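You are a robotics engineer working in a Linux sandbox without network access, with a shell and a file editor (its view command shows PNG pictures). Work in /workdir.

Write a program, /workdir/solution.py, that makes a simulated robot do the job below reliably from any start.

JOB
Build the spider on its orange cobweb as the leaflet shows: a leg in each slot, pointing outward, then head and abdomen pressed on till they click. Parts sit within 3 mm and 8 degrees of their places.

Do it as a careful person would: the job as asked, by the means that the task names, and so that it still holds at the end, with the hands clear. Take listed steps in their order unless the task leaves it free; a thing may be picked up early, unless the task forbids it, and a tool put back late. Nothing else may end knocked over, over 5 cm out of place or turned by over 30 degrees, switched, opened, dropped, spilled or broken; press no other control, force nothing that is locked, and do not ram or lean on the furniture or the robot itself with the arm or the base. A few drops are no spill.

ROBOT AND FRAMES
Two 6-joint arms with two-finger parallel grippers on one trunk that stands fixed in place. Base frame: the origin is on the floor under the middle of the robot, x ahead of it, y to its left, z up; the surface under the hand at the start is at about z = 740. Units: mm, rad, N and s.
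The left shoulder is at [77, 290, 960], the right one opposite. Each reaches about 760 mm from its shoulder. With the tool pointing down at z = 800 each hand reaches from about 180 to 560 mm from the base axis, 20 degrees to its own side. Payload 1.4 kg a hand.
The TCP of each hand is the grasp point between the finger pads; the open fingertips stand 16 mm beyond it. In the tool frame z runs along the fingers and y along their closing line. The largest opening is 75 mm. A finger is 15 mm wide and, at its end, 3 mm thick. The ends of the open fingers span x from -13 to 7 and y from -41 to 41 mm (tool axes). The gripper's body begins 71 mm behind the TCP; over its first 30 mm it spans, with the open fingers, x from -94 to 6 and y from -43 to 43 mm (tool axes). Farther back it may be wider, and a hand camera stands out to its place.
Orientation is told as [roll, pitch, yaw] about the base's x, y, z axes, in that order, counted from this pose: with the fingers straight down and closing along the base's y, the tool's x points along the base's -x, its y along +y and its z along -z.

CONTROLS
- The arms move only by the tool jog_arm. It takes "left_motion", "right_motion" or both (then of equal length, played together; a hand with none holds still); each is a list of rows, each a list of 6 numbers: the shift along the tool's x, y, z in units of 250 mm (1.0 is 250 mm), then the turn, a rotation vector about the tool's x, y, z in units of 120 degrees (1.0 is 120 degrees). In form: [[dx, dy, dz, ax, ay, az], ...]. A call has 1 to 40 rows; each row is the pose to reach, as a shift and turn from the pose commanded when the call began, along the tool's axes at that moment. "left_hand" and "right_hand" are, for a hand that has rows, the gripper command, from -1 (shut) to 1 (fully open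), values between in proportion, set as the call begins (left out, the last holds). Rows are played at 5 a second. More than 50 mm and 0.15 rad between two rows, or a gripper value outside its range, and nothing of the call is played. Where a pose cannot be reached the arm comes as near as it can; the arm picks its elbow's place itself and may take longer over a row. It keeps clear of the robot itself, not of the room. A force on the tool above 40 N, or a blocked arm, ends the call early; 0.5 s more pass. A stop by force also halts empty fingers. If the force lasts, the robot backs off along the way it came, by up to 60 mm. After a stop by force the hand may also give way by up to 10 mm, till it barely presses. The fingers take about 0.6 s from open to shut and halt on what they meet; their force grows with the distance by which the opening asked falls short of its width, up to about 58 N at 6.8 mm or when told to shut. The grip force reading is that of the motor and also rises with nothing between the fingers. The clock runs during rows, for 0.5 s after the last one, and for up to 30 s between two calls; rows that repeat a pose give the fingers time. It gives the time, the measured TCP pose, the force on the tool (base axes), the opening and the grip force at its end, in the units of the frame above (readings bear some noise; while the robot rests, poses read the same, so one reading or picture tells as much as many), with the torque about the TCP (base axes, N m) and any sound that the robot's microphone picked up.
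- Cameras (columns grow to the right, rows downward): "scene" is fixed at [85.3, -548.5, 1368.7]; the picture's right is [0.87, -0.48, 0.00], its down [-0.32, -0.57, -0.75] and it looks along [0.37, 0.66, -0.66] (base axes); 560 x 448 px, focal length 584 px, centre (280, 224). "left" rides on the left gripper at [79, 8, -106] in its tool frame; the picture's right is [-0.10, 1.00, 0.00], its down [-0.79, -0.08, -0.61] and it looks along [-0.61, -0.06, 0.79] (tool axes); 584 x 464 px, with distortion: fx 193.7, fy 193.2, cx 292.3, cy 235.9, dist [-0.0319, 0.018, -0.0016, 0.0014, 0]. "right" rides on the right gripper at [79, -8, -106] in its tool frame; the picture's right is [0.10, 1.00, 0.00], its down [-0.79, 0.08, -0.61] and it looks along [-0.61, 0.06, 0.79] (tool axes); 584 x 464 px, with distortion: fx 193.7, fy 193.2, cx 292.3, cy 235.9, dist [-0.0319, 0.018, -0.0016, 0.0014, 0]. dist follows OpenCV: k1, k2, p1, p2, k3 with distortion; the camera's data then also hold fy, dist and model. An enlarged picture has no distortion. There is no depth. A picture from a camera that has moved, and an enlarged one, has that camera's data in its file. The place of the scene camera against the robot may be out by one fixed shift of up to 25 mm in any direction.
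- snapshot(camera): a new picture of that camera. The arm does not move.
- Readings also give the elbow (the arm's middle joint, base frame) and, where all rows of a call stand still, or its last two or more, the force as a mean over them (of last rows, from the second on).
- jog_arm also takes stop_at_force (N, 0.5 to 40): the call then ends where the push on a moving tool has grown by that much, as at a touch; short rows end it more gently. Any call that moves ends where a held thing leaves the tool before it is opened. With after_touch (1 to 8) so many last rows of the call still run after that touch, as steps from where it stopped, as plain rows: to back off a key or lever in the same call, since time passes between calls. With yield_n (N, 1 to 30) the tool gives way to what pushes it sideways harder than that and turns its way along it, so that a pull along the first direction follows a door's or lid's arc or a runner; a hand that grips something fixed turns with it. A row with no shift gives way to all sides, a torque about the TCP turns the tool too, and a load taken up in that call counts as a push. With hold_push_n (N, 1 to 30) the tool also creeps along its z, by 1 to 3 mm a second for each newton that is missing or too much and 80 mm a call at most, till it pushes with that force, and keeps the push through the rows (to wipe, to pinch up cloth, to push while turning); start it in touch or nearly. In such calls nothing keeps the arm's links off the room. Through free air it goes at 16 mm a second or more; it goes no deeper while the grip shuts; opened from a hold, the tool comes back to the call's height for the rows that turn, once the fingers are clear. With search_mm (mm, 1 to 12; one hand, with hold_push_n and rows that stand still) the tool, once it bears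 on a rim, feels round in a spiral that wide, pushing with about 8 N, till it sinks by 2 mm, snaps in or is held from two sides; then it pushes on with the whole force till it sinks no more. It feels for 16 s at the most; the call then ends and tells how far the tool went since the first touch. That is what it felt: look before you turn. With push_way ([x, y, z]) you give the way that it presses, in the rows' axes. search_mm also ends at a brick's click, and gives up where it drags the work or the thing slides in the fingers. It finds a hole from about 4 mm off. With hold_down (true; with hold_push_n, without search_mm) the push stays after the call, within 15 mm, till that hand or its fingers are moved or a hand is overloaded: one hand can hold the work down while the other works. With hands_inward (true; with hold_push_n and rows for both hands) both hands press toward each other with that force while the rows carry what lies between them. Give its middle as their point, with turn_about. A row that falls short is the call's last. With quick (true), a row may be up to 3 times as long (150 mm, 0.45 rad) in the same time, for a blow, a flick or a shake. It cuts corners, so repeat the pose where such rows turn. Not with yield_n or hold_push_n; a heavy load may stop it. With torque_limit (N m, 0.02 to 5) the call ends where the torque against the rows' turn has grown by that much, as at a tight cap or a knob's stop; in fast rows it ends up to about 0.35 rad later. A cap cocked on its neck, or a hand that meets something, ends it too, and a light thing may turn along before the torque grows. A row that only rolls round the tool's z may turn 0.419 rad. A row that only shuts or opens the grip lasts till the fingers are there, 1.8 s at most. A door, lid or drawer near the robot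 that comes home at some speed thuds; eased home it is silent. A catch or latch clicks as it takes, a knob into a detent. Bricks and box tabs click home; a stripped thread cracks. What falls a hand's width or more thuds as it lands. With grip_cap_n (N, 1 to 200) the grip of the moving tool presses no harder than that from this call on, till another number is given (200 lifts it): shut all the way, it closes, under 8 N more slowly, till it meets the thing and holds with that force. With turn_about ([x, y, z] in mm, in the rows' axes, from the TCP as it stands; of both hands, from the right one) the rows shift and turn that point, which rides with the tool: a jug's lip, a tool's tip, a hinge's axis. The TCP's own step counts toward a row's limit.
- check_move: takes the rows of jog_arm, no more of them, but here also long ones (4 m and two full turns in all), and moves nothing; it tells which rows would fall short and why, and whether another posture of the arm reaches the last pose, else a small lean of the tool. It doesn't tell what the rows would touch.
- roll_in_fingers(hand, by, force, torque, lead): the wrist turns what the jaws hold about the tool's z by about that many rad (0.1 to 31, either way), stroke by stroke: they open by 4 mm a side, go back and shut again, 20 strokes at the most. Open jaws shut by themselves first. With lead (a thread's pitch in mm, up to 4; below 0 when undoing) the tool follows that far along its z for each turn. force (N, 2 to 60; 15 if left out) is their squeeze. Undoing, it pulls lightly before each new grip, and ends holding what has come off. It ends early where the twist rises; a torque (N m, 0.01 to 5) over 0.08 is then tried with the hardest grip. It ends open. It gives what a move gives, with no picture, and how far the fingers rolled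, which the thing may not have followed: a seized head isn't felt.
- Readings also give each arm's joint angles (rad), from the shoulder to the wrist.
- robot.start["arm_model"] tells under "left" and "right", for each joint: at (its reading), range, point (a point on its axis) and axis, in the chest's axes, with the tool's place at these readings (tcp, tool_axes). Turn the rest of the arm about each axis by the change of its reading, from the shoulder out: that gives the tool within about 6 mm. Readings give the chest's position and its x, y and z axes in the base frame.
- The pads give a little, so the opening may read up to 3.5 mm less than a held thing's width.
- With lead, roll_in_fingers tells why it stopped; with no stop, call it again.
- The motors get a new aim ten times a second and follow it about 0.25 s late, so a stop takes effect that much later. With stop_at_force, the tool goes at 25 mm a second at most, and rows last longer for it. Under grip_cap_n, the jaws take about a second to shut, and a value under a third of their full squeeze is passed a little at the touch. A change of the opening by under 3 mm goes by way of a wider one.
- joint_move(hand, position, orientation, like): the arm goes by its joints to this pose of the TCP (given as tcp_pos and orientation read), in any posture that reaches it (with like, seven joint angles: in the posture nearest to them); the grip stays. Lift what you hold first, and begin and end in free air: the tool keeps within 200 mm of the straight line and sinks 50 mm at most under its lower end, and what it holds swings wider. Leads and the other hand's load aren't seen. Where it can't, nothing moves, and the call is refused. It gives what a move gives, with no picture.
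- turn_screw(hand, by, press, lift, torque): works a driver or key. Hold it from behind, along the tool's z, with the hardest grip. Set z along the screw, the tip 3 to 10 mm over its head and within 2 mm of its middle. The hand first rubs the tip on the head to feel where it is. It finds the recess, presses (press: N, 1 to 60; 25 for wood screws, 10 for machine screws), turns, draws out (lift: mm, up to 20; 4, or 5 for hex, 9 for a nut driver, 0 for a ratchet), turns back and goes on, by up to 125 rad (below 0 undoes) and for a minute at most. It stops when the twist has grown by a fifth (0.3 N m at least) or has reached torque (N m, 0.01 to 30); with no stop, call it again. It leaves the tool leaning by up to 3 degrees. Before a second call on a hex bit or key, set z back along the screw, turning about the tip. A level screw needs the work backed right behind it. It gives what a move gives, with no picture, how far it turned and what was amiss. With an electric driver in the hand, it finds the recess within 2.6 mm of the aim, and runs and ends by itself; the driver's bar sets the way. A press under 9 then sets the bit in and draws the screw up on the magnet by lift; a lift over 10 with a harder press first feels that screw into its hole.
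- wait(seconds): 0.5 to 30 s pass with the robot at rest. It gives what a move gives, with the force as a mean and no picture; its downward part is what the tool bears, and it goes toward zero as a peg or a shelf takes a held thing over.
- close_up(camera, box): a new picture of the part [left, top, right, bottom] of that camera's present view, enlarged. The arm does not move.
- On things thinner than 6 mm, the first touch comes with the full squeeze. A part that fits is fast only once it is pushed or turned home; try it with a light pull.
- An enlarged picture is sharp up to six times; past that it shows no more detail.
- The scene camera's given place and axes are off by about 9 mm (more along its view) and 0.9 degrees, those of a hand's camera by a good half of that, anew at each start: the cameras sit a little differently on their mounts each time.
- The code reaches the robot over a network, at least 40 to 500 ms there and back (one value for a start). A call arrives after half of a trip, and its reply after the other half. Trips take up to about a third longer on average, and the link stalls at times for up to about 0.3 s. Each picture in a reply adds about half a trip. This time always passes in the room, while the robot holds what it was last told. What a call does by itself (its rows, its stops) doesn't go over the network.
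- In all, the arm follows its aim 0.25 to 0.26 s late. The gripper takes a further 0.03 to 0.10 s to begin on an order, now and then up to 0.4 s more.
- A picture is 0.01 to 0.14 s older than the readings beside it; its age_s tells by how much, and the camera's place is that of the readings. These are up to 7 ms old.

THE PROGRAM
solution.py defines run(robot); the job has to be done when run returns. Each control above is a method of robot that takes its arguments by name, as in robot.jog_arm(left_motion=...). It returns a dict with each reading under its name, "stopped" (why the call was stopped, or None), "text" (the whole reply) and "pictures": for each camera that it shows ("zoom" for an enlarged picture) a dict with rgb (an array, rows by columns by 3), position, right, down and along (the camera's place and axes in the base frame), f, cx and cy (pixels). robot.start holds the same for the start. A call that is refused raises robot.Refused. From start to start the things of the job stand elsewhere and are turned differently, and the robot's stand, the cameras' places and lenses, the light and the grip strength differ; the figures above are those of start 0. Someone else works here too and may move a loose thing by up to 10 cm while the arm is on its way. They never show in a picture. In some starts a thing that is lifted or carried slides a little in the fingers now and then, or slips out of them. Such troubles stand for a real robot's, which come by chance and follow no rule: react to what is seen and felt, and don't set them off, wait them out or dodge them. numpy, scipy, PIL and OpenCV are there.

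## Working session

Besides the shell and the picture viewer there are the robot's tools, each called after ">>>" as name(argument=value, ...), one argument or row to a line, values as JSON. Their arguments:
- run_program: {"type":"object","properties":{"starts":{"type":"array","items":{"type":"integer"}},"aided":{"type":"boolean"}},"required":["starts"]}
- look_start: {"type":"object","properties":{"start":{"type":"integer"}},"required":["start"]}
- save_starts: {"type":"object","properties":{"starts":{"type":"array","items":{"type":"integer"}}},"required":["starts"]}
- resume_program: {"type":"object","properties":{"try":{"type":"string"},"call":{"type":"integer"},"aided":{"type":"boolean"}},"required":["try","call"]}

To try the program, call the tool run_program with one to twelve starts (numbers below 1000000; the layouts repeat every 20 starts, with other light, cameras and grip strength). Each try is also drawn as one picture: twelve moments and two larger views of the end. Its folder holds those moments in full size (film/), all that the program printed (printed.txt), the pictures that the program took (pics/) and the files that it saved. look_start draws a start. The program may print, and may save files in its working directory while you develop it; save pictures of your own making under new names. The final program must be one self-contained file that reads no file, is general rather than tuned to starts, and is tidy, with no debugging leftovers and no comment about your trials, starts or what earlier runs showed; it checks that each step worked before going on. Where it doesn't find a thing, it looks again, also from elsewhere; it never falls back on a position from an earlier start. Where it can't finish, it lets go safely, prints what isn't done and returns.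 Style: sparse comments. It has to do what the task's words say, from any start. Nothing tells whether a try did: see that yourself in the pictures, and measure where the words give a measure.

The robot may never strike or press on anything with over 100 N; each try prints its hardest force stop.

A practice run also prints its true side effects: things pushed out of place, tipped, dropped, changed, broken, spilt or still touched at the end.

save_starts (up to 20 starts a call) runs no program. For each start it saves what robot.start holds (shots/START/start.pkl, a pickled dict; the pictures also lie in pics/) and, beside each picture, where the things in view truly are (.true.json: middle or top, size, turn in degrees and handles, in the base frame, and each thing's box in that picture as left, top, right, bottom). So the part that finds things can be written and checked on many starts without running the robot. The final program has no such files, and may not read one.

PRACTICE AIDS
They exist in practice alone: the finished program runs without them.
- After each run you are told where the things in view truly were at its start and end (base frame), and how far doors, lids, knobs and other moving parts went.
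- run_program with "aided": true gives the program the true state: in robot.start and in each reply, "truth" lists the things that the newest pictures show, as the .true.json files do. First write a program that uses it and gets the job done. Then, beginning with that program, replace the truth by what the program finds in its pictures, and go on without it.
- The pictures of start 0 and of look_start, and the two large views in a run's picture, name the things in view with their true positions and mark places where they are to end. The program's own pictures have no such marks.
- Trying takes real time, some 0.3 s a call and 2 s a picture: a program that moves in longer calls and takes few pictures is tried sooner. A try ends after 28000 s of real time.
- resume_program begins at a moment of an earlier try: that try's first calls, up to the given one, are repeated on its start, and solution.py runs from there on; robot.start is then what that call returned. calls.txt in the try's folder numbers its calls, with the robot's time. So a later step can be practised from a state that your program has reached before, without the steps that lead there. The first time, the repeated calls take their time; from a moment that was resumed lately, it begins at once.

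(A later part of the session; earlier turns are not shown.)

```bash
cd /workdir && cat src/c_models.py src/d_find.py
```

```text
# ---------------------------------------------------------------- the kit's parts (mm, origin on the table)

PLATE, DISC, NECK, PEG = 4.0, 23.75, 31.3, 40.5
POST_Y, POST = 62.0, 15.6
SLOT_R = 25.0
SLOTS = np.radians([230, 198, 166, 134, -50, -18, 14, 46])


def circle(r, z, n=48, phase=0.0):
    a = phase + 2 * np.pi * np.arange(n) / n
    return np.c_[r * np.cos(a), r * np.sin(a), np.full(n, float(z))]


def ring_marks(r, z, kind, n=48):
    u = circle(1, 0, n)
    return marks(circle(r, z, n), np.cross(EZ, u), u, kind)


def polygon(V, kind, gap, trim=1.0):
    return [segment(a, b, np.cross(b - a, EZ), kind, gap, trim) for a, b in zip(V, np.roll(V, -1, 0))]


def chosen(group, ok):
    return group[0][ok], group[1][ok], group[2][ok], group[3]


def behind_body(X, eye):
    hidden = np.zeros(len(X), bool)
    for y, r, top in ((0, 36, DISC), (0, 17.5, NECK), (0, 8, PEG), (POST_Y, 13.5, POST), (POST_Y, 8, POST + 9)):
        a = X[:, :2] - [0, y]
        d = (eye[:2] - X[:, :2]) * np.clip((top - X[:, 2]) / (eye[2] - X[:, 2]), 0, 1)[:, None]
        s = np.clip(-(a * d).sum(1) / ((d * d).sum(1) + 1e-9), 0, 1)
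        hidden |= (np.linalg.norm(a + s[:, None] * d, axis=1) < r) & (X[:, 2] < top - 1)
    return hidden


def web_threads():
    groups, sag = [], 1 - np.array([0, 0.116, 0.169, 0.169, 0.116, 0])
    for a in (15 + 30 * np.arange(12)) * DEG:
        u = np.array([np.cos(a), np.sin(a), 0])
        r = (np.arange(3, 7)[:, None] + [0.3, 0.55, 0.75]).reshape(-1, 1) * 94 / 7
        groups.append(marks(r * u + PLATE * EZ, u, np.cross(EZ, u), "thread"))
        b = a + np.arange(6) * 6 * DEG
        for r in np.arange(3, 8) * 94 / 7:
            V = np.c_[r * sag * np.cos(b), r * sag * np.sin(b), np.full(6, PLATE)]
            d = unit(np.diff(V, axis=0))
            groups.append(marks((V[1:] + V[:-1]) / 2, d, np.cross(EZ, d), "thread"))
    return merged(groups)[0]


THREADS = web_threads()
RIM = merged(polygon(circle(100, PLATE, 12, 15 * DEG), "orange", 8, 5))[0]
SLOT_RIMS = merged([g for a in SLOTS for g in polygon(
    np.array([[-5.3, -3.3, DISC], [5.3, -3.3, DISC], [5.3, 3.3, DISC], [-5.3, 3.3, DISC]]) @ rot(EZ * a).T
    + SLOT_R * rot(EZ * a)[:, 0], "any", 2.5)])[0]


def disc_edge(eye):
    g = ring_marks(34.2, DISC, "purple")
    return chosen(g, ((eye - g[0]) * g[2]).sum(1) < 0)


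def web_outline(eye):
    return [ring_marks(98.3, PLATE - 1, "orange", 90), disc_edge(eye)]


def web_model(eye):
    far = chosen(RIM, ((eye - RIM[0]) * RIM[2]).sum(1) < 0)
    return [chosen(g, ~behind_body(g[0], eye)) for g in (THREADS, far)] + [disc_edge(eye)]


def web_and_slots(eye):
    return web_model(eye) + [chosen(SLOT_RIMS, ~behind_body(SLOT_RIMS[0], eye))]


def screened(model, X):
    """The model less what lies behind the points X."""
    def visible(eye):
        screen = cKDTree(unit(X - eye))
        return [chosen(g, screen.query(unit(g[0] - eye))[0] > 2.5 / norm(eye)) for g in model(eye)]
    return visible if len(X) else model


def silhouette(V, eye, kind, n):
    """Outline of the convex body with the corners V."""
    v = unit(V.mean(0) - eye)
    e = unit(np.cross(v, [0.3, 1, 0.1]))
    P = (V - eye) @ np.c_[e, np.cross(v, e)] / ((V - eye) @ v)[:, None]
    rim = cv2.convexHull((P * 1000).astype(np.float32), returnPoints=False).ravel()
    angle = np.arctan2(P[rim, 1], P[rim, 0])
    X = np.stack([np.interp(np.arange(n) * 2 * np.pi / n, angle, c, period=2 * np.pi) for c in V[rim].T], 1)
    Y = (X - eye) / ((X - eye) @ v)[:, None]
    along = unit(np.roll(Y, -1, 0) - np.roll(Y, 1, 0))
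    return marks(X, along, np.cross(along, v), kind)


def box_edges(low, high, eye, kind, crease, gap):
    corner, groups = np.array([low, high], float), []
    for i, j, k in ((0, 1, 2), (1, 2, 0), (2, 0, 1)):
        for s, t in itertools.product((0, 1), repeat=2):
            ends = corner.copy()
            ends[:, j], ends[:, k] = corner[s, j], corner[t, k]
            m, n = np.eye(3)[j] * (2 * s - 1), np.eye(3)[k] * (2 * t - 1)
            v = unit(eye - ends.mean(0))
            if (m @ v) * (n @ v) < 0:
                groups.append(segment(*ends, m + n, kind, gap, 1.0))
            elif crease and min(m @ v, n @ v) > 0.1:
                groups.append(segment(*ends, m + n, crease, gap, 1.0))
    return groups


def box_depth(X, low, high):
    return np.maximum(np.subtract(low, X), X - np.asarray(high)).max(-1)


# A leg's origin lies under its tab, level with its foot; x points outward.
TAB = (-4.84, -3.0, 8.5), (4.84, 3.0, 26.7)
HIP, KNEE, ANKLE, FOOT = np.array([[3.3, 0, 23.8], [30.2, 0, 59.4], [54.0, 0, 29.3], [61.7, 0, 2.2]])
LIMBS = ((HIP, KNEE, (3.95, 3.95), (4.25, 4.25)), (KNEE, ANKLE, (4.36, 3.08), (4.0, 4.0)),
         (ANKLE, FOOT, (3.14, 2.35), (3.94, 3.01)))
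LEG_MIDDLE = np.array([30.0, 0, 32])
RACK = (-9.05, -77.9, 0.0), (9.05, 77.9, 18.5)
BERTHS = (-63.0, -21.0, 21.0, 63.0)
ROUNDING = 2.5


def leg_depth(X):
    d = box_depth(X, *TAB)
    for a, b, radius, half in LIMBS:
        Y = X * [1, 0, 1] - a
        t = np.clip(Y @ (b - a) / ((b - a) @ (b - a)), 0, 1)
        u = np.linalg.norm(Y - t[..., None] * (b - a), axis=-1) - np.interp(t, (0, 1), radius)
        w = np.abs(X[..., 1]) - np.interp(t, (0, 1), half)
        d = np.minimum(d, np.hypot(np.maximum(u + ROUNDING, 0), np.maximum(w + ROUNDING, 0)) - ROUNDING)
    return d


def limb_skin(m, radius, half):
    flat_part = (np.reshape(radius, (-1, 1)) - ROUNDING) * m * [1, 0, 1] / np.sqrt(1.003 - m[:, 1:2] ** 2)
    return flat_part + (np.reshape(half, (-1, 1)) - ROUNDING) * np.tanh(m[:, 1:2] * 20) * EY + ROUNDING * m


def in_sight(group, eye, depth, start=0.0):
    X = group[0]
    line = X[:, None] + np.arange(start, 70, 2.0)[None, :, None] * unit(eye - X)[:, None]
    return chosen(group, depth(line).min(1) > -0.3)


def leg_model(eye):
    groups = box_edges(*TAB, eye, "black", None, 1.1)
    t = np.linspace(0.15, 0.85, 12)
    for a, b, radius, half in LIMBS:
        C = a + t[:, None] * (b - a)
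        m = unit(np.cross(b - a, eye - C))
        for s in (m, -m):
            skin = limb_skin(s, np.interp(t, (0, 1), radius), np.interp(t, (0, 1), half))
            groups.append(marks(C + skin, unit(b - a), s, "black"))
    for c, radius, half in ((KNEE, 5.77, 4.42), (FOOT, 2.35, 3.01)):
        v = unit(eye - c)
        e = unit(np.cross(v, EY + 0.01))
        m = circle(1, 0, 16)[:, :2] @ [e, np.cross(v, e)]
        groups.append(marks(c + limb_skin(m, radius, half), np.cross(v, m), m, "black"))
    return [in_sight(merged(groups)[0], eye, leg_depth, -70)]


def tab_model(eye):
    return [in_sight(merged(box_edges(*TAB, eye, "any", "any", 0.7))[0], eye, leg_depth, 1.0)]


def rack_model(berths):
    def model(eye):
        groups = box_edges(*RACK, eye, "wood", "wood", 3.3)
        for y in berths:
            X, along, out, kind = leg_model(eye - y * EY)[0]
            groups.append(in_sight((X + y * EY, along, out, kind), eye, lambda Y: box_depth(Y, *RACK)))
        return merged(groups)
    return model


# Head and abdomen face their -y.
QUARTER = np.linspace(0, 1.5, 16)
HEAD = np.vstack([circle(23.3, 0, 64)]
                 + [circle(23.3 * np.cos(a) ** 1.17, 12.5 + 14.5 * np.sin(a) ** 1.17, 64) for a in QUARTER])
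BALL = np.vstack([circle(np.cos(a), np.sin(a), 64) for a in np.r_[-QUARTER, QUARTER]])
BELLY, BELLY_Z = np.array([25.0, 31.0, 22.46]), 19.54
ABDOMEN = BALL * BELLY + BELLY_Z * EZ


def head_eye(side, azimuth, r, z, rise, radius, height):
    turn = rot(EZ * (side * azimuth - 90) * DEG)
    R = turn @ rot(EY * (90 - rise) * DEG)
    return (BALL[BALL[:, 2] >= 0][::3] * [radius, radius, height]) @ R.T + turn @ [r, 0, z], R[:, 2]


def belly_spot(y, half_x, half_y):
    S = circle(1, 0, 20) * [half_x, half_y, 0] + y * EY
    S[:, 2] = BELLY[2] * np.sqrt(1 - ((S / BELLY) ** 2).sum(1))
    n = unit(S.mean(0) / BELLY ** 2)
    return S + BELLY_Z * EZ + 0.45 * n, n


EYES = [head_eye(s, *size) for s in (1, -1)
        for size in ((22.3, 21.57, 16.6, 41, 5.12, 3.33), (50.6, 20.12, 18.75, 49, 2.86, 2.19))]
SPOTS = [belly_spot(*s) for s in ((-16.2, 4.35, 2.59), (-5.0, 6.97, 4.49), (8.09, 8.77, 5.78), (20.24, 5.75, 3.18))]


def head_model(eye, kind="dusky"):
    eyes = [silhouette(V, eye, "lime", 20) for V, n in EYES if n @ unit(eye - V[0]) > 0.15]
    return merged([silhouette(HEAD, eye, kind, 90)] + eyes)


def abdomen_model(eye, kind="black"):
    spots = [marks(S, np.roll(S, 1, 0) - np.roll(S, -1, 0), S - S.mean(0), "orange")
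             for S, n in SPOTS if n @ unit(eye - S[0]) > 0.25]
    return merged([silhouette(ABDOMEN, eye, kind, 100)] + spots)


# One finger in the tool's axes, y counted from its inner face: the edge toward the camera and the far edge.
FINGER_NEAR = np.array([[6.8, 2.63, 15.66], [7.17, 7.52, -12.83], [7.48, 18.67, -40.0], [7.7, 28.0, -62.0]])
FINGER_FAR = np.array([[-4.9, -0.07, 14.04], [-22.2, 0.38, -4.97], [-52.4, 2.47, -40.0], [-90.0, 4.0, -62.0]])
FINGER_FLANK = np.array([[-8.0, 1.5, 13.5], [-46.0, 1.5, -28.0]])


def both_fingers(V, width):
    return [(V + width / 2 * EY) * [1, s, 1] for s in (1, -1)]


def finger_model(width):
    groups = []
    for s, near, far in zip((1, -1), both_fingers(FINGER_NEAR, width), both_fingers(FINGER_FAR, width)):
        groups += [segment(near[i], near[i + 1], s * EY, "black", 2, 1.5) for i in (0, 1)]
        groups += [segment(far[i], far[i + 1], -s * EY, "black", 2, 1.0) for i in (0, 1)]
        tip = near[0] + np.linspace(0.4, 0.6, 9)[:, None] * [-1.64, -2.63 * s, 0.34]
        groups.append(marks(tip, EY, EZ + EX, "black"))
    groups = merged(groups)
    return lambda eye: groups


def finger_side(width, side):
    """The finger on that side of the hand, seen from outside."""
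    near, far = (both_fingers(V, width)[int(side < 0)] for V in (FINGER_NEAR, FINGER_FLANK))
    groups = merged([segment(near[i], near[i + 1], EX, "black", 1.5, 2) for i in (0, 1)] + [segment(*far, -EX, "black", 1.2)])
    return lambda eye: groups


def leg_ends(eye):
    """What shows of a held leg from the side."""
    g = leg_model(eye)[0]
    return [chosen(g, (g[0][:, 0] > 33) | (g[0][:, 2] < 21))]


# ---------------------------------------------------------------- bulk, for keeping clear

def beads(V, gap):
    return np.vstack([np.linspace(a, b, int(norm(b - a) / gap) + 2) for a, b in zip(V[:-1], V[1:])])


def lattice(x, y, z):
    return np.array(list(itertools.product(x, y, z)), float)


def hand_bulk(width):
    edges = (FINGER_NEAR, FINGER_NEAR * [1, 0, 1], FINGER_FAR, FINGER_FAR + 3 * EY, (FINGER_NEAR + FINGER_FAR) / 2)
    fingers = both_fingers(np.vstack([beads(V, 6) for V in edges]), width)
    body = lattice(np.linspace(-94, 6, 6), np.linspace(-50, 50, 6), (-68, -101))
    camera = lattice((35, 65, 100), (-28, 0, 28), (-88, -125))
    return np.vstack(fingers + [body, camera, circle(36, -170, 12) - 43 * EX])


LEG_SPINE = beads(np.array([[0, 0, 12], [0, 0, 22], HIP, KNEE, ANKLE, FOOT]), 4)
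LEG_BULK = np.vstack([LEG_SPINE + 4.3 * d for d in (EX, -EX, EY, -EY, EZ)] + [KNEE + 5.8 * BALL[::97]])
RACK_BULK = lattice((-9, 0, 9), np.linspace(-78, 78, 32), (9, 18.5))
BULK = {
    "web": np.vstack([circle(r, PLATE, 2 * r // 3) for r in range(40, 101, 10)]
                     + [circle(34, 14), circle(34, DISC), circle(26, DISC), circle(17, NECK, 24), circle(7, PEG, 8),
                        circle(12, POST, 16) + POST_Y * EY, circle(7, POST + 9, 8) + POST_Y * EY]),
    "head": HEAD[::5],
    "abdomen": ABDOMEN[::5],
    "stray": LEG_BULK,
}


# ---------------------------------------------------------------- finding things anywhere in a picture

CELL = 3.0
FIELD = lattice(np.arange(90, 790, CELL), np.arange(-450, 450, CELL), (TABLE,)).reshape(234, 300, 3)


def colour_at(view, T, X, test):
    """A colour test at those model points that show in the picture."""
    Y = apply(T, X)
    uv = view.project(Y)
    ok = view.inside(uv) & (Y[:, 2] > 20)
    return test(view.sample(uv[ok])) if ok.any() else np.zeros(0)


def scan(view, camera, template, turns=(0,), keep=3, floor=0.3):
    """Places on the table that best match template, a list of (image, model points, weight)."""
    plans, rim = {}, 34

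    def plan(k, z):
        if (k, z) not in plans:
            Y = apply(inv(camera), FIELD + z * EZ)
            uv = view.project(Y).astype(np.float32)
            seen = view.inside(uv) & (Y[..., 2] > 20)
            plans[k, z] = cv2.remap(np.float32(template[k][0]), uv, None, cv2.INTER_LINEAR) * seen
        return plans[k, z]

    rows, columns = FIELD.shape[0] - 2 * rim, FIELD.shape[1] - 2 * rim
    score = np.zeros((len(turns), rows, columns), np.float32)
    for layer, turn in zip(score, turns):
        for k, (_, X, weight) in enumerate(template):
            for x, y, z in X @ rot(EZ * turn).T:
                i, j = rim + int(round(x / CELL)), rim + int(round(y / CELL))
                layer += np.float32(weight / len(X)) * plan(k, 6 * round(z / 6))[i:i + rows, j:j + columns]
    cells, found = FIELD[rim:-rim, rim:-rim], []
    while len(found) < keep and score.max() > floor:
        t, i, j = np.unravel_index(np.argmax(score), score.shape)
        found.append(inv(camera) @ flat(*cells[i, j, :2], turns[t]))
        score[:, np.linalg.norm(cells - cells[i, j], axis=-1) < 50] = 0
    return found


def darkness(view, size):
    """How much darker each pixel is than the surroundings, for things up to size pixels wide."""
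    level = cv2.GaussianBlur(bright(view.rgb), (0, 0), 0.7)
    around = cv2.morphologyEx(level, cv2.MORPH_CLOSE, np.ones((size, size), np.uint8))
    return ramp(level / (around + 1), 0.75, 0.5)


def on_table(camera, r, slack=25):
    T = camera @ r.T
    return abs(T[2, 3] - TABLE) < slack and tilt(T) < 8 * DEG


def pixels(view, T, mm):
    return [int(np.clip(r * view.f[0] / norm(T[:3, 3]), 3, 60)) for r in mm]


def settle_web(view, T, sigma):
    """Fits the outline, then the threads; the heading is right but for a multiple of 30 degrees."""
    T = fit(view, web_outline, T, sigma, reaches=pixels(view, T, (22, 14, 8, 4))).T
    turns = [T @ flat(0, 0, a * DEG, 0) for a in range(-15, 15, 3)]
    reach = min(12, *pixels(view, T, (3,)))
    S = max((fit(view, web_model, S, sigma, reaches=(reach,)) for S in turns), key=lambda r: r.hits).T
    return fit(view, web_model, S, sigma, reaches=(reach, reach, 4, 3, 3))


def post_side(view, T):
    spot = np.vstack([circle(r, POST, 8) for r in (3, 8)]) + POST_Y * EY
    turns = [T @ flat(0, 0, k * 30 * DEG, 0) for k in range(12)]
    score = np.array([colour_at(view, S, spot, lambda c: purple(c) - 0.5 * orange(c)).sum() / len(spot)
                      - behind_body(spot - POST_Y * EY + apply(inv(T) @ S, POST_Y * EY) + 12 * EZ, inv(T)[:3, 3]).mean()
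                      for S in turns])
    best, second = np.argsort(-score)[:2]
    return turns[best] if score[best] > 0.35 and score[best] > score[second] + 0.3 else None


def spot_web(view, camera):
    return scan(view, camera, [(purple(view.rgb), np.vstack([circle(8, DISC, 4), circle(28, 18, 12)]), 0.5),
                               (orange(view.rgb), np.vstack([circle(70, 0, 12), circle(86, 0, 12)]), 0.5)], floor=0.45)


def spot_racks(view, camera):
    thin, spine = darkness(view, 15), beads(np.array([HIP + 0.3 * (KNEE - HIP), KNEE, ANKLE, FOOT]), 14)
    legs = np.vstack([spine + y * EY for y in BERTHS])
    gaps = np.vstack([spine[::2] + y * EY for y in (-84, -42, 0, 42, 84)])
    bar = lattice((-3,), (-73, -42, 0, 42, 73), (18,))
    return scan(view, camera, [(thin, legs, 0.8), (thin, gaps, -0.6), (wood(view.rgb), bar, 0.2)],
                np.arange(0, 360, 6) * DEG, keep=4, floor=0.4)


def spot_head(view, camera):
    skin, web = purple(view.rgb), orange(view.rgb) * (1 - wood(view.rgb))
    return scan(view, camera, [(skin + lime(view.rgb), circle(16, 12, 12), 0.6), (skin, circle(7, 12, 6), 0.4),
                               (skin, circle(34, 12, 16), -1.0), (web, circle(40, 12, 16), -0.4)], floor=0.4)


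def spot_abdomen(view, camera):
    dark = darkness(view, 71)
    spots = orange(view.rgb) * (1 - wood(view.rgb))
    return scan(view, camera, [(dark, np.vstack([circle(9, 18, 6), circle(19, 18, 12)]), 1.0),
                               (spots, lattice((-6, 0, 6), (-6, 0, 6), (42,)), 0.4),
                               (dark, circle(46, 18, 16), -0.7)], keep=4, floor=0.4)


def face_points(name, eye):
    if name == "head":
        return [V[::9] * 0.5 + V.mean(0) * 0.5 + n for V, n in EYES if n @ unit(eye - V[0]) > 0.1], lime
    return [S * 0.7 + S.mean(0) * 0.3 for S, n in SPOTS if n @ unit(eye - S[0]) > 0.2], orange


MODELS = {"head": head_model, "abdomen": abdomen_model}


def settle_part(view, name, T, sigma, mm=14):
    """Fits head or abdomen, whichever way it faces."""
    model = MODELS[name]
    rim = lambda eye: [g for g in model(eye) if g[3] in ("dusky", "black")]
    S = search(view, rim, T, sigma, mm).T
    S = fit(view, rim, S, sigma, T, pixels(view, T, (6, 3, 1))).T
    turns = [S @ flat(0, 0, a * DEG, 0) for a in range(0, 360, 6)]
    score = []
    for S in turns:
        patches, test = face_points(name, inv(S)[:3, 3])
        score.append(sum((colour_at(view, S, X, test) - 0.4).sum() / len(X) for X in patches))
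    score = np.array(score)
    tops = [k for k in np.argsort(-score) if score[k] >= max(score[k - 1], score[(k + 1) % len(turns)])][:3]
    fits = [fit(view, model, turns[k], sigma, reaches=pixels(view, T, (5, 4, 2, 1, 0, 0))) for k in {0, *tops}]
    return max(fits, key=lambda r: r.hits)


# ---------------------------------------------------------------- finding a fallen leg in several pictures

VOXEL = 3.5
BONES = beads(np.array([[0, 0, 11], [0, 0, 22], KNEE, ANKLE, FOOT]), 7) - KNEE


def ink(view):
    """Where the picture shows something thin, dark and colourless."""
    c = cv2.GaussianBlur(view.rgb, (0, 0), 0.7)
    level, size = bright(c), 2 * int(view.f[0] / 25) + 1
    around = cv2.morphologyEx(level, cv2.MORPH_CLOSE, np.ones((size, size), np.uint8)) + 1
    return ramp(level / around, 0.75, 0.5) * ramp((level - c.min(-1)) / around, 0.3, 0.18)


def carve(shots, known, low, high):
    """For each voxel: how black it looks in all the shots where nothing known lies in line with it."""
    grid = np.stack(np.meshgrid(*[np.arange(a, b, VOXEL) for a, b in zip(low, high)], indexing="ij"), -1)
    sums = np.zeros(grid.shape[:3] + (2,))
    for view, camera in shots:
        free, K = np.float32(view.mask == 0), apply(inv(camera), known)
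        for uv, z in zip(view.project(K), np.maximum(K[:, 2], 50)):
            cv2.circle(free, np.clip(uv, -99, 999).round().astype(int).tolist(), int(3 * view.f[0] / z + 1), 0, -1)
        uv = np.float32(view.project(apply(inv(camera), grid))).reshape(len(grid), -1, 2)
        layers = np.float32(np.dstack([ink(view) * free, free]) * (1 if view.dist is None else 0.5))
        sums += cv2.remap(layers, uv, None, cv2.INTER_LINEAR).reshape(sums.shape)
    return grid, sums[..., 0] / (sums[..., 1] + 0.6)


def leg_guesses(grid, black, rng):
    """Poses that lay a leg's spine through black voxels, the best first."""
    def score(p, R, volume, X=BONES):
        i = (p[:, None] + X @ R.swapaxes(1, 2) - grid[0, 0, 0]) / VOXEL
        return map_coordinates(volume, np.moveaxis(i, -1, 0), order=1).mean(1)

    blurred = gaussian_filter(black ** 2, 1.0)
    p = rng.choice(grid[black > 0.5], 200000)
    R = Rotation.from_quat(rng.normal(size=(len(p), 4))).as_matrix()
    top = np.argsort(-score(p, R, blurred, BONES[::3]))[:600]
    p, R = p[top], R[top]
    for volume, sizes in ((blurred, np.geomspace(4, 1.5, 40)), (black, np.geomspace(2, 0.5, 40))):
        best = score(p, R, volume)
        for size in sizes:
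            q = p + rng.normal(0, size / 2, p.shape)
            S = R @ Rotation.from_rotvec(rng.normal(0, size / 50, p.shape)).as_matrix()
            new = score(q, S, volume)
            up = new > best
            p[up], R[up], best[up] = q[up], S[up], new[up]
    guesses, floor = [], 0.75 * best.max()
    while len(guesses) < 12 and best.max() > floor:
        k = np.argmax(best)
        guesses += [pose(p[k], R[k] @ rot(EZ * flip)) @ pose(-KNEE) for flip in (0, np.pi)]
        best[(np.linalg.norm(p - p[k], axis=1) < 12) & (np.linalg.norm(R - R[k], axis=(1, 2)) < 0.5)] = 0
    return guesses


def fit_shots(shots, model, T, doubts=(3, 1.5)):
    """One pose in the base frame that fits several pictures, each given with its camera's pose."""
    for mm in doubts:
        cov, hits, count = np.diag(spread(mm, 1.5 * mm) ** 2), 0, 0
        for view, camera in sorted(shots, key=lambda shot: shot[0].f[0]):
            S = inv(camera) @ T
            r = fit(view, model, S, cov + np.diag(spread(0.7, 0.3) ** 2), reaches=pixels(view, S, (mm, 0)))
            if r.cov is not None:
                T, cov, hits, count = camera @ r.T, r.cov, hits + r.hits, count + r.count
    return Fit(T, hits, count)


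def trace_leg(shots, known, area):
    """A leg, lying any way, that explains black in the shots which the known things do not."""
    grid, black = carve(shots, known, np.r_[area[0] - (50, 90), TABLE], np.r_[area[1] + 90, TABLE + 85])
    rng = np.random.default_rng(0)
    for _ in range(5):
        guesses = leg_guesses(grid, black, rng) if black.max() > 0.5 else []
        if not guesses:
            break
        r = max((fit_shots(shots, leg_model, T) for T in guesses), key=lambda r: r.hits)
        if r.share > 0.45 and r.hits > 250:
            return r.T
        black[np.linalg.norm(grid - apply(guesses[0], LEG_MIDDLE), axis=-1) < 25] = 0
        black[cKDTree(apply(guesses[0], BONES + KNEE)).query(grid, distance_upper_bound=9)[0] < 9] = 0
    return None
```

```bash
cd /workdir && cat src/f_arm.py src/g_look.py; cat src/z_debug.py src/x4.py src/x8.py
```

```text
# ---------------------------------------------------------------- one arm with its camera

ROW = np.r_[np.full(3, 250.0), np.full(3, 120 * DEG)]
CRUISE = TABLE + 140


class Trouble(Exception):
    weight = 1


class Lost(Trouble):
    weight = 4


class Link:
    """The robot, with its latest readings and a count of the clicks heard."""

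    def __init__(self, robot):
        self.robot, self.readings, self.clicks = robot, dict(robot.start), 0

    def call(self, control, **arguments):
        try:
            reply = getattr(self.robot, control)(**arguments)
        except self.robot.Refused as refusal:
            raise Trouble(f"{control} was refused: {refusal}") from refusal
        self.readings.update(reply)
        self.clicks += any(word in str(reply.get("heard")) for word in ("snap", "click"))
        return reply


class Arm:
    def __init__(self, link, name):
        start = link.readings
        self.link, self.name, self.side = link, name, 1 if name == "left" else -1
        self.chain = Chain(start["arm_model"][name], np.array(start["chest position"], float))
        self.offsets, self.gain, self.calibrated = np.zeros(6), np.ones(3), False
        self.lens = View(start["pictures"][name])
        self.mount = inv(self.read) @ camera_pose(start["pictures"][name])
        self.command, self.doubt = self.read, 0.25
        self.clasped, self.shunned = None, []

    def reading(self, key):
        return np.array(self.link.readings[f"{self.name}_{key}"], float)

    @property
    def read(self):
        return pose(self.reading("tcp_pos"), Rotation.from_euler("xyz", self.reading("orientation")).as_matrix() @ DOWN)

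    @property
    def tool(self):
        return self.chain.offset_by(self.read, self.offsets)

    @property
    def aim(self):
        return self.chain.offset_by(self.command, self.offsets)

    @property
    def camera(self):
        return self.tool @ self.mount

    @property
    def width(self):
        return float(self.reading("width"))

    @property
    def load(self):
        return max(0.0, float(self.reading("contact_force")[2]))

    @property
    def emptied(self):
        return self.clasped is not None and self.width < self.clasped - 3

    def room(self, T):
        room = self.chain.room(T, self.offsets)
        for S in self.shunned:
            near = np.linalg.norm(T[..., :2, 3] - S[:2, 3], axis=-1) < 25
            alike = (T[..., :3, :3] * S[:3, :3]).sum((-1, -2)) > 2.96
            room = np.where(near & alike, np.minimum(room, 0.04), room)
        return room

    def eased(self, T, room=0.1):
        """T, tipped as little as needed to be within easy reach."""
        axis = rot(EZ * self.chain.solve(T)[0][0])[:, 1]
        tips = [pose(T[:3, 3], rot(axis * a * DEG) @ T[:3, :3]) for a in sorted(range(-40, 41, 2), key=abs)]
        return tips[int(np.argmax(np.minimum(self.room(np.array(tips)), room)))]

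    def line(self, A, B, step):
        """Poses from A to B: straight, but drawn in where that would overstretch the arm."""
        (a, b), ends = self.chain.solve(np.array([A, B]))
        n = int(max(1, np.ceil(norm(B[:3, 3] - A[:3, 3]) / step), np.ceil(np.abs(b - a)[[0, 4, 5]].sum() / 0.11),
                    np.ceil(abs((b - a)[1:4].sum()) / 0.06)))
        path = []
        for t in np.arange(1, n + 1) / n:
            T = pose(A[:3, 3] + t * (B[:3, 3] - A[:3, 3]), self.chain.tool(a + t * (b - a))[:3, :3])
            q, reach = self.chain.solve(T)
            lack = min(0.12, ends[0] + t * (ends[1] - ends[0])) - reach
            path.append(shifted(T, -105 * max(0.0, lack) * rot(EZ * q[0])[:, 0]))
        return path

    def play(self, poses, opening=None, **options):
        goal, poses = poses[-1], [self.chain.offset_by(T, -self.offsets) for T in poses]
        options[self.name + "_motion"] = [(untwist(inv(self.command) @ T) / ROW).tolist() for T in poses]
        if opening is not None:
            options[self.name + "_hand"], self.clasped = float(np.clip(opening / 37.5 - 1, -1, 1)), None
        reply = self.link.call("jog_arm", **options)
        lag = untwist(inv(poses[-1]) @ self.read)
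        # The commanded pose is not reported, so it is kept track of here.
        if "push_way" in options and not reply["stopped"]:
            way = np.array(options["push_way"])
            self.command, self.doubt = poses[-1] @ pose(way * (lag[:3] @ way + 2 + 0.42 * self.load)), 0.5
        elif reply["stopped"] or norm(lag / spread(7, 2.5)) > 1:
            self.command, self.doubt = self.read, 0.5
        else:
            self.command, self.doubt = poses[-1] @ twist(self.doubt * lag), max(0.25, 0.75 * self.doubt)
        if self.emptied:
            raise Trouble(f"the {self.name} hand lost what it held")
        if reply["stopped"] or ("push_way" not in options and norm(lag / spread(16, 6)) > 1):
            self.shunned.append(goal)
            raise Trouble(f"the {self.name} arm fell short: {reply['stopped'] or 'out of reach'}")

    def move(self, *goals, step=25.0, opening=None):
        """Goes through the goals in free air."""
        path = [self.aim]
        for T in goals:
            path += self.line(path[-1], T, step)
        for k in range(1, len(path), 39):
            piece = path[k:k + 39]
            self.play(piece + piece[-1:], opening)
            opening = None

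    def press(self, force, rows):
        """Sinks till it bears on something with that force."""
        self.play([self.aim] * rows, hold_push_n=force, push_way=(self.aim[:3, :3].T @ -EZ).tolist())

    def let_go(self, opening):
        """Stops pressing, then opens."""
        self.play([shifted(self.tool, 0.25 * self.load * EZ)] * 2)
        self.grip(opening)

    def rise(self, mm):
        self.move(shifted(self.aim, min(mm, 25) * EZ), self.eased(shifted(self.aim, mm * EZ), 0.08), step=8)

    def overhead(self, T):
        return self.eased(shifted(T, EZ * max(0.0, CRUISE - T[2, 3])))

    def travel(self, T, opening=None):
        """Up and across to above T."""
        if opening is not None and abs(opening - self.width) < 1:
            opening = None
        self.move(self.overhead(self.aim), self.overhead(T), opening=opening)

    def lower(self, *goals, step=10.0):
        self.move(*goals, step=step)
        if self.load > 12 and self.tool[2, 3] > goals[-1][2, 3] + 4:
            raise Trouble(f"the {self.name} hand met something on its way down")

    def hover(self, T, height):
        self.lower(self.eased(shifted(T, height * EZ)), step=12)

    def park(self):
        T = pose((250, 390 * self.side, 960), facing(0))
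        if norm(self.tool[:3, 3] - T[:3, 3]) > 60:
            self.move(self.overhead(self.aim), self.eased(T), step=35)

    def vantage(self, target, offset):
        """A pose with the camera about offset from target, and target clear of the fingers."""
        for back in range(0, 300, 15):
            eye = target + offset - back * EX
            yaw = 0.6 * np.arctan2(*(eye - self.chain.base)[1::-1])
            ahead = (target - eye) @ rot(EZ * yaw)
            R = facing(yaw, np.arctan2(ahead[0], -ahead[2]) - 9 * DEG)
            T = pose(eye - R @ self.mount[:3, 3], R)
            if self.room(T) > 0.08:
                break
        return T

    def grip(self, opening):
        self.play([self.aim] * 4, opening)

    def picture(self, at=None, radius=0.0, masked=True):
        """The whole view, or an enlargement round the point at."""
        if at is None:
            pic = self.link.call("snapshot", camera=self.name)["pictures"][self.name]
        else:
            p = apply(inv(self.camera), at)
            size = np.array([self.lens.w, self.lens.h])
            half = size / 2 * np.clip(2 * radius * self.lens.f[0] * norm(p) / max(p[2], 20) ** 2 / size[1], 1 / 6, 0.9)
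            middle = np.clip(self.lens.project(p), half + 1, size - half - 1)
            box = [int(round(v)) for v in np.r_[middle - half, middle + half]]
            pic = self.link.call("close_up", camera=self.name, box=box)["pictures"]["zoom"]
        view = View(pic, self.gain)
        if masked:
            view.mask = self.own_shape(view)
        return view

    def own_shape(self, view):
        mask = np.zeros((view.h, view.w), np.uint8)
        finger = np.stack([FINGER_NEAR, FINGER_NEAR * [1, 0, 1], FINGER_FAR], 1)
        pieces = [V for i in range(3) for V in both_fingers(finger[i:i + 2].reshape(-1, 3), self.width + 0.6)]
        for V in pieces + [lattice((-94, 8), (-58, 58), (-60, -104)), lattice((-80, -8), (-34, 34), (-100, -135))]:
            uv = np.clip(view.project(apply(inv(self.mount), V)), -3000, 3000)
            cv2.fillConvexPoly(mask, cv2.convexHull(np.round(uv).astype(np.int32)), 1)
        return cv2.dilate(mask, np.ones((5, 5), np.uint8))

    def calibrate(self):
        """Finds where the camera really sits from the outline of the open fingers."""
        view = self.picture(apply(self.tool, (7, 0, -4)), 47, masked=False)
        model, T, way = finger_model(self.width), inv(self.mount), unit(self.mount[:3, 3])
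        guesses = [search(view, model, T @ pose(d * way), spread(8, 0.4), 16, keep=3).T for d in (-12, -6, 0, 6, 12)]
        r = max((fit(view, model, S, spread(6, 0.4), T) for S in guesses), key=lambda r: r.hits)
        if r.share > 0.55:
            self.mount, self.calibrated = inv(r.T), True


class Chart:
    """Where things stand. Sightings of the web and the racks also teach the arms their joint offsets."""

    MARKS = ("web", "rack0", "rack1")

    def __init__(self, arms):
        self.arms, self.things = arms, {}
        self.cov = np.diag(np.r_[np.tile(np.array([0.8, 1.5, 2, 2.5, 2, 3]) * DEG, 2), np.ones(9)] ** 2)

    def index(self, name):
        return 12 + 3 * self.MARKS.index(name) + np.arange(3)

    def put(self, name, T):
        self.things[name] = T if name == "stray" else levelled(T)
        if name in self.MARKS:
            self.loosen(name, 60, 20)

    def loosen(self, name, mm, deg):
        k = self.index(name)
        self.cov[k, k] += spread(mm, deg)[[0, 1, 5]] ** 2

    def sighted(self, arm, name, r):
        seen = arm.camera @ r.T
        if name not in self.things:
            self.put(name, seen)

        def gap(A, B):
            return np.r_[A[:3, 3] - B[:3, 3], rotvec(A[:3, :3] @ B[:3, :3].T)]

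        joints = 6 * self.arms.index(arm) + np.arange(6)
        self.cov[joints, joints] += (0.12 * DEG) ** 2
        H = np.zeros((6, len(self.cov)))
        for k, dq in zip(joints, np.eye(6) * 1e-4):
            H[:, k] = gap(seen, arm.chain.offset_by(arm.read, arm.offsets + dq) @ arm.mount @ r.T) / 1e-4
        H[[0, 1, 5], self.index(name)] = 1
        turn, lever = np.kron(np.eye(2), seen[:3, :3]), np.eye(6)
        lever[:3, 3:] = np.cross(np.eye(3), seen[:3, 3] - arm.tool[:3, 3]).T
        noise = turn @ r.cov @ turn.T + lever @ np.diag(spread(1.2, 0.3) ** 2) @ lever.T
        surprise = gap(seen, self.things[name])
        if name == "web" and surprise @ np.linalg.solve(H @ self.cov @ H.T + noise, surprise) > 30:
            self.loosen(name, 30, 10)
        K = self.cov @ H.T @ np.linalg.inv(H @ self.cov @ H.T + noise)
        x = K @ surprise
        self.cov = self.cov - K @ H @ self.cov
        for k, a in enumerate(self.arms):
            a.offsets = a.offsets + x[6 * k:6 * k + 6]
        for mark in set(self.MARKS) & set(self.things):
            T, d = self.things[mark], x[self.index(mark)]
            self.things[mark] = flat(T[0, 3] + d[0], T[1, 3] + d[1], heading(T) + d[2])


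# ---------------------------------------------------------------- looking for the kit

RACKS = ("rack0", "rack1")
PARTS = ("head", "abdomen")
# x, y, z of the left hand, its heading and its lean in degrees; the right hand mirrors them.
LOOKOUTS = ((285, 125, 1050, -12, 20), (300, 140, 990, -10, 0), (400, 110, 980, -10, 22), (420, 170, 960, -80, 10),
            (330, 230, 970, -25, 10))


class Scout:
    def __init__(self, robot):
        self.link = Link(robot)
        self.arms = [Arm(self.link, name) for name in HANDS]
        self.chart = Chart(self.arms)
        self.things = self.chart.things
        self.racked = {}

    def balance(self, arm, view):
        """Takes the camera's colour cast from the palest things in its view."""
        c = view.rgb[(view.mask == 0) & (bright(view.rgb) < 250)]
        white = np.median(c[c.min(1) >= np.percentile(c.min(1), 88)], 0)
        arm.gain = arm.gain * np.array([1.07, 1.0, 0.94]) * white.mean() / white

    def find_web(self, arm, view):
        for T in spot_web(view, arm.camera):
            r = fit(view, web_outline, T, spread(25, 4), reaches=pixels(view, T, (22, 14, 8, 4)))
            if r.share < 0.25 or not on_table(arm.camera, r, 70):
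                continue
            near = arm.picture((arm.camera @ r.T)[:3, 3], 112)
            r = settle_web(near, r.T, spread(25, 4))
            T = post_side(near, r.T)
            if r.share > 0.4 and r.hits > 100 and T is not None and on_table(arm.camera, r, 45):
                self.chart.sighted(arm, "web", fit(near, web_and_slots, T, spread(25, 4), reaches=(3, 3)))
                return True
        return False

    def find_racks(self, arm, view):
        model, sigma = rack_model(BERTHS), spread(15, (2, 2, 6))
        for T in spot_racks(view, arm.camera):
            free = [n for n in RACKS if n not in self.things]
            middle = apply(arm.camera @ T, 20 * EX + 25 * EZ)
            if not free or any(norm(middle[:2] - self.things[n][:2, 3]) < 110 for n in RACKS if n not in free):
                continue
            near = arm.picture(middle, 110)
            guesses = [T @ pose(y * EY) for y in (0, -42, 42)]
            r = max((search(near, model, S, sigma, 14, (0, -4, 4), enough=0.6) for S in guesses), key=lambda r: r.hits)
            r = fit(near, model, r.T, sigma, reaches=(5, 3, 3))
            filled = [colour_at(near, r.T, LEG_SPINE[8:] + y * EY, lambda c: ramp(bright(c), 130, 100)) for y in BERTHS]
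            if r.share > 0.4 and on_table(arm.camera, r) and all(len(f) > 8 and f.mean() > 0.6 for f in filled):
                self.chart.sighted(arm, free[0], r)
                self.racked[free[0]] = list(BERTHS)

    def find_part(self, arm, view, name):
        sigma = spread((20, 20, 4), (1, 1, 20))
        for T in (spot_head if name == "head" else spot_abdomen)(view, arm.camera):
            p = (arm.camera @ T)[:3, 3]
            if any(norm(p[:2] - S[:2, 3]) < (90 if n == "web" else 30) for n, S in self.things.items()):
                continue
            if settle_part(view, name, T, sigma).share < 0.3:
                continue
            r = settle_part(arm.picture(p + 15 * EZ, 55), name, T, sigma)
            if r.share > 0.45 and on_table(arm.camera, r, 12):
                self.chart.put(name, arm.camera @ r.T)
                return

    def survey(self, wanted):
        """Looks from one place after another till all that is wanted is on the chart."""
        for x, y, z, yaw, lean in LOOKOUTS:
            for arm in self.arms:
                if all(n in self.things for n in wanted) and all(a.calibrated for a in self.arms):
                    return
                self.make_way(arm)
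                T = pose((x, y * arm.side, z), facing(yaw * arm.side * DEG, lean * DEG))
                fresh = not arm.calibrated
                arm.move(arm.overhead(arm.aim), arm.eased(T), step=35, opening=75 if fresh else None)
                if fresh:
                    arm.calibrate()
                    if not arm.calibrated:
                        continue
                view = arm.picture()
                if fresh:
                    self.balance(arm, view)
                    view.rgb *= np.float32(arm.gain)
                if fresh or "web" not in self.things:
                    self.find_web(arm, view)
                if not all(n in self.things for n in RACKS):
                    self.find_racks(arm, view)
                for name in PARTS:
                    if name in wanted and name not in self.things:
                        self.find_part(arm, view, name)
        missing = [n for n in wanted if n not in self.things]
        if missing:
            raise Lost("could not find: " + ", ".join(missing))

    def make_way(self, arm):
        for other in self.arms:
            if other is not arm:
                other.park()


# ---- development hooks
import pickle as _pk, time as _tm, traceback as _tb
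np.set_printoptions(precision=2, suppress=True, linewidth=170)
LOG = []
_call = Link.call
def _logged(self, control, **a):
    try:
        r = _call(self, control, **a)
    except Exception as e:
        LOG.append((control, a, e.__class__.__name__ + ':' + str(e))); raise
    LOG.append((control, a, {k: ({c: {x: y for x, y in p.items() if x != 'rgb'} for c, p in v.items()} if k == 'pictures' else v) for k, v in r.items()}))
    return r
Link.call = _logged
SAID = []
def say(*a):
    SAID.append(' '.join(str(x) for x in ('#%d' % len(LOG),) + a))
    if ECHO: print(SAID[-1])
ECHO = False
def fmt(T): return '(%.1f %.1f %.1f y%.1f t%.1f)' % (T[0, 3], T[1, 3], T[2, 3] - TABLE, heading(T) / DEG, tilt(T) / DEG)
def guarded(f):
    def run(robot):
        t = _tm.process_time()
        try: f(robot)
        except Exception as e: SAID.append(_tb.format_exc()); print('#%d' % len(LOG), 'EXC', repr(e)[:200])
        finally:
            if type(robot).__name__ != 'Replay': open('said.txt', 'w').write('\n'.join(SAID) + '\n'); _pk.dump(({k: v for k, v in robot.start.items() if k != 'pictures'}, LOG), open('log.pkl', 'wb'))
            print('calls', len(LOG), 'pics', sum(c[0] in ('snapshot', 'close_up') for c in LOG), 'cpu %.0f' % (_tm.process_time() - t))
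    return run
def extra(o): return ' | '.join(l.replace('the force on the tool changed by as much as was asked; the commanded pose now lies on the row','')[:130] for l in o['text'].split('\n') if l.strip() and not l.startswith(('left_', 'right_', 'chest', 'time_s', 'left joints', 'right joints')))
@guarded
def run(robot):
    j = Builder(robot)
    j.build()
    print(j.undone())
def inject(j, rng, wanted):
    """lets go of the held thing at a random moment of its way; wanted: numbers of the holds"""
    play, seen = Arm.play, {}
    def f(arm, poses, opening=None, **o):
        h = j.hold
        if h and h.arm is arm and opening is None and not o and arm.clasped and h.name != "stray" and (h.slot is not None or h.name in PARTS or not seen):
            if id(h) not in seen: seen[id(h)] = [h, int(rng.integers(6, 45)) if (h.name, sum(v[0].name == h.name for v in seen.values())) in wanted else 10 ** 6]
            left = seen[id(h)][1]
            seen[id(h)][1] -= len(poses)
            if 0 <= left < len(poses) or (left < 100 and poses[-1][2, 3] < 822 and poses[-1][2, 3] < arm.aim[2, 3] - 5):
                left = min(left, len(poses) - 1); seen[id(h)][1] = 10 ** 6
                if left: play(arm, poses[:left])
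                w = arm.clasped
                say('LET FALL', h.name, fmt(h.place)); print('let fall', h.name)
                play(arm, [arm.aim] * 4, w + 18); play(arm, [arm.aim] * 4, 0)
                arm.clasped = w
                raise Trouble("injected")
        return play(arm, poses, opening, **o)
    Arm.play = f

@guarded
def run(robot):
    j = Builder(robot)
    rng = np.random.default_rng(int(robot.start["left_tcp_pos"][0] * 10) + SEED)
    inject(j, rng, WANTED(rng))
    j.build()
    print(j.undone())
SEED = 2
WANTED = lambda rng: [("leg", int(k)) for k in rng.choice(8, 2, replace=False)]
```

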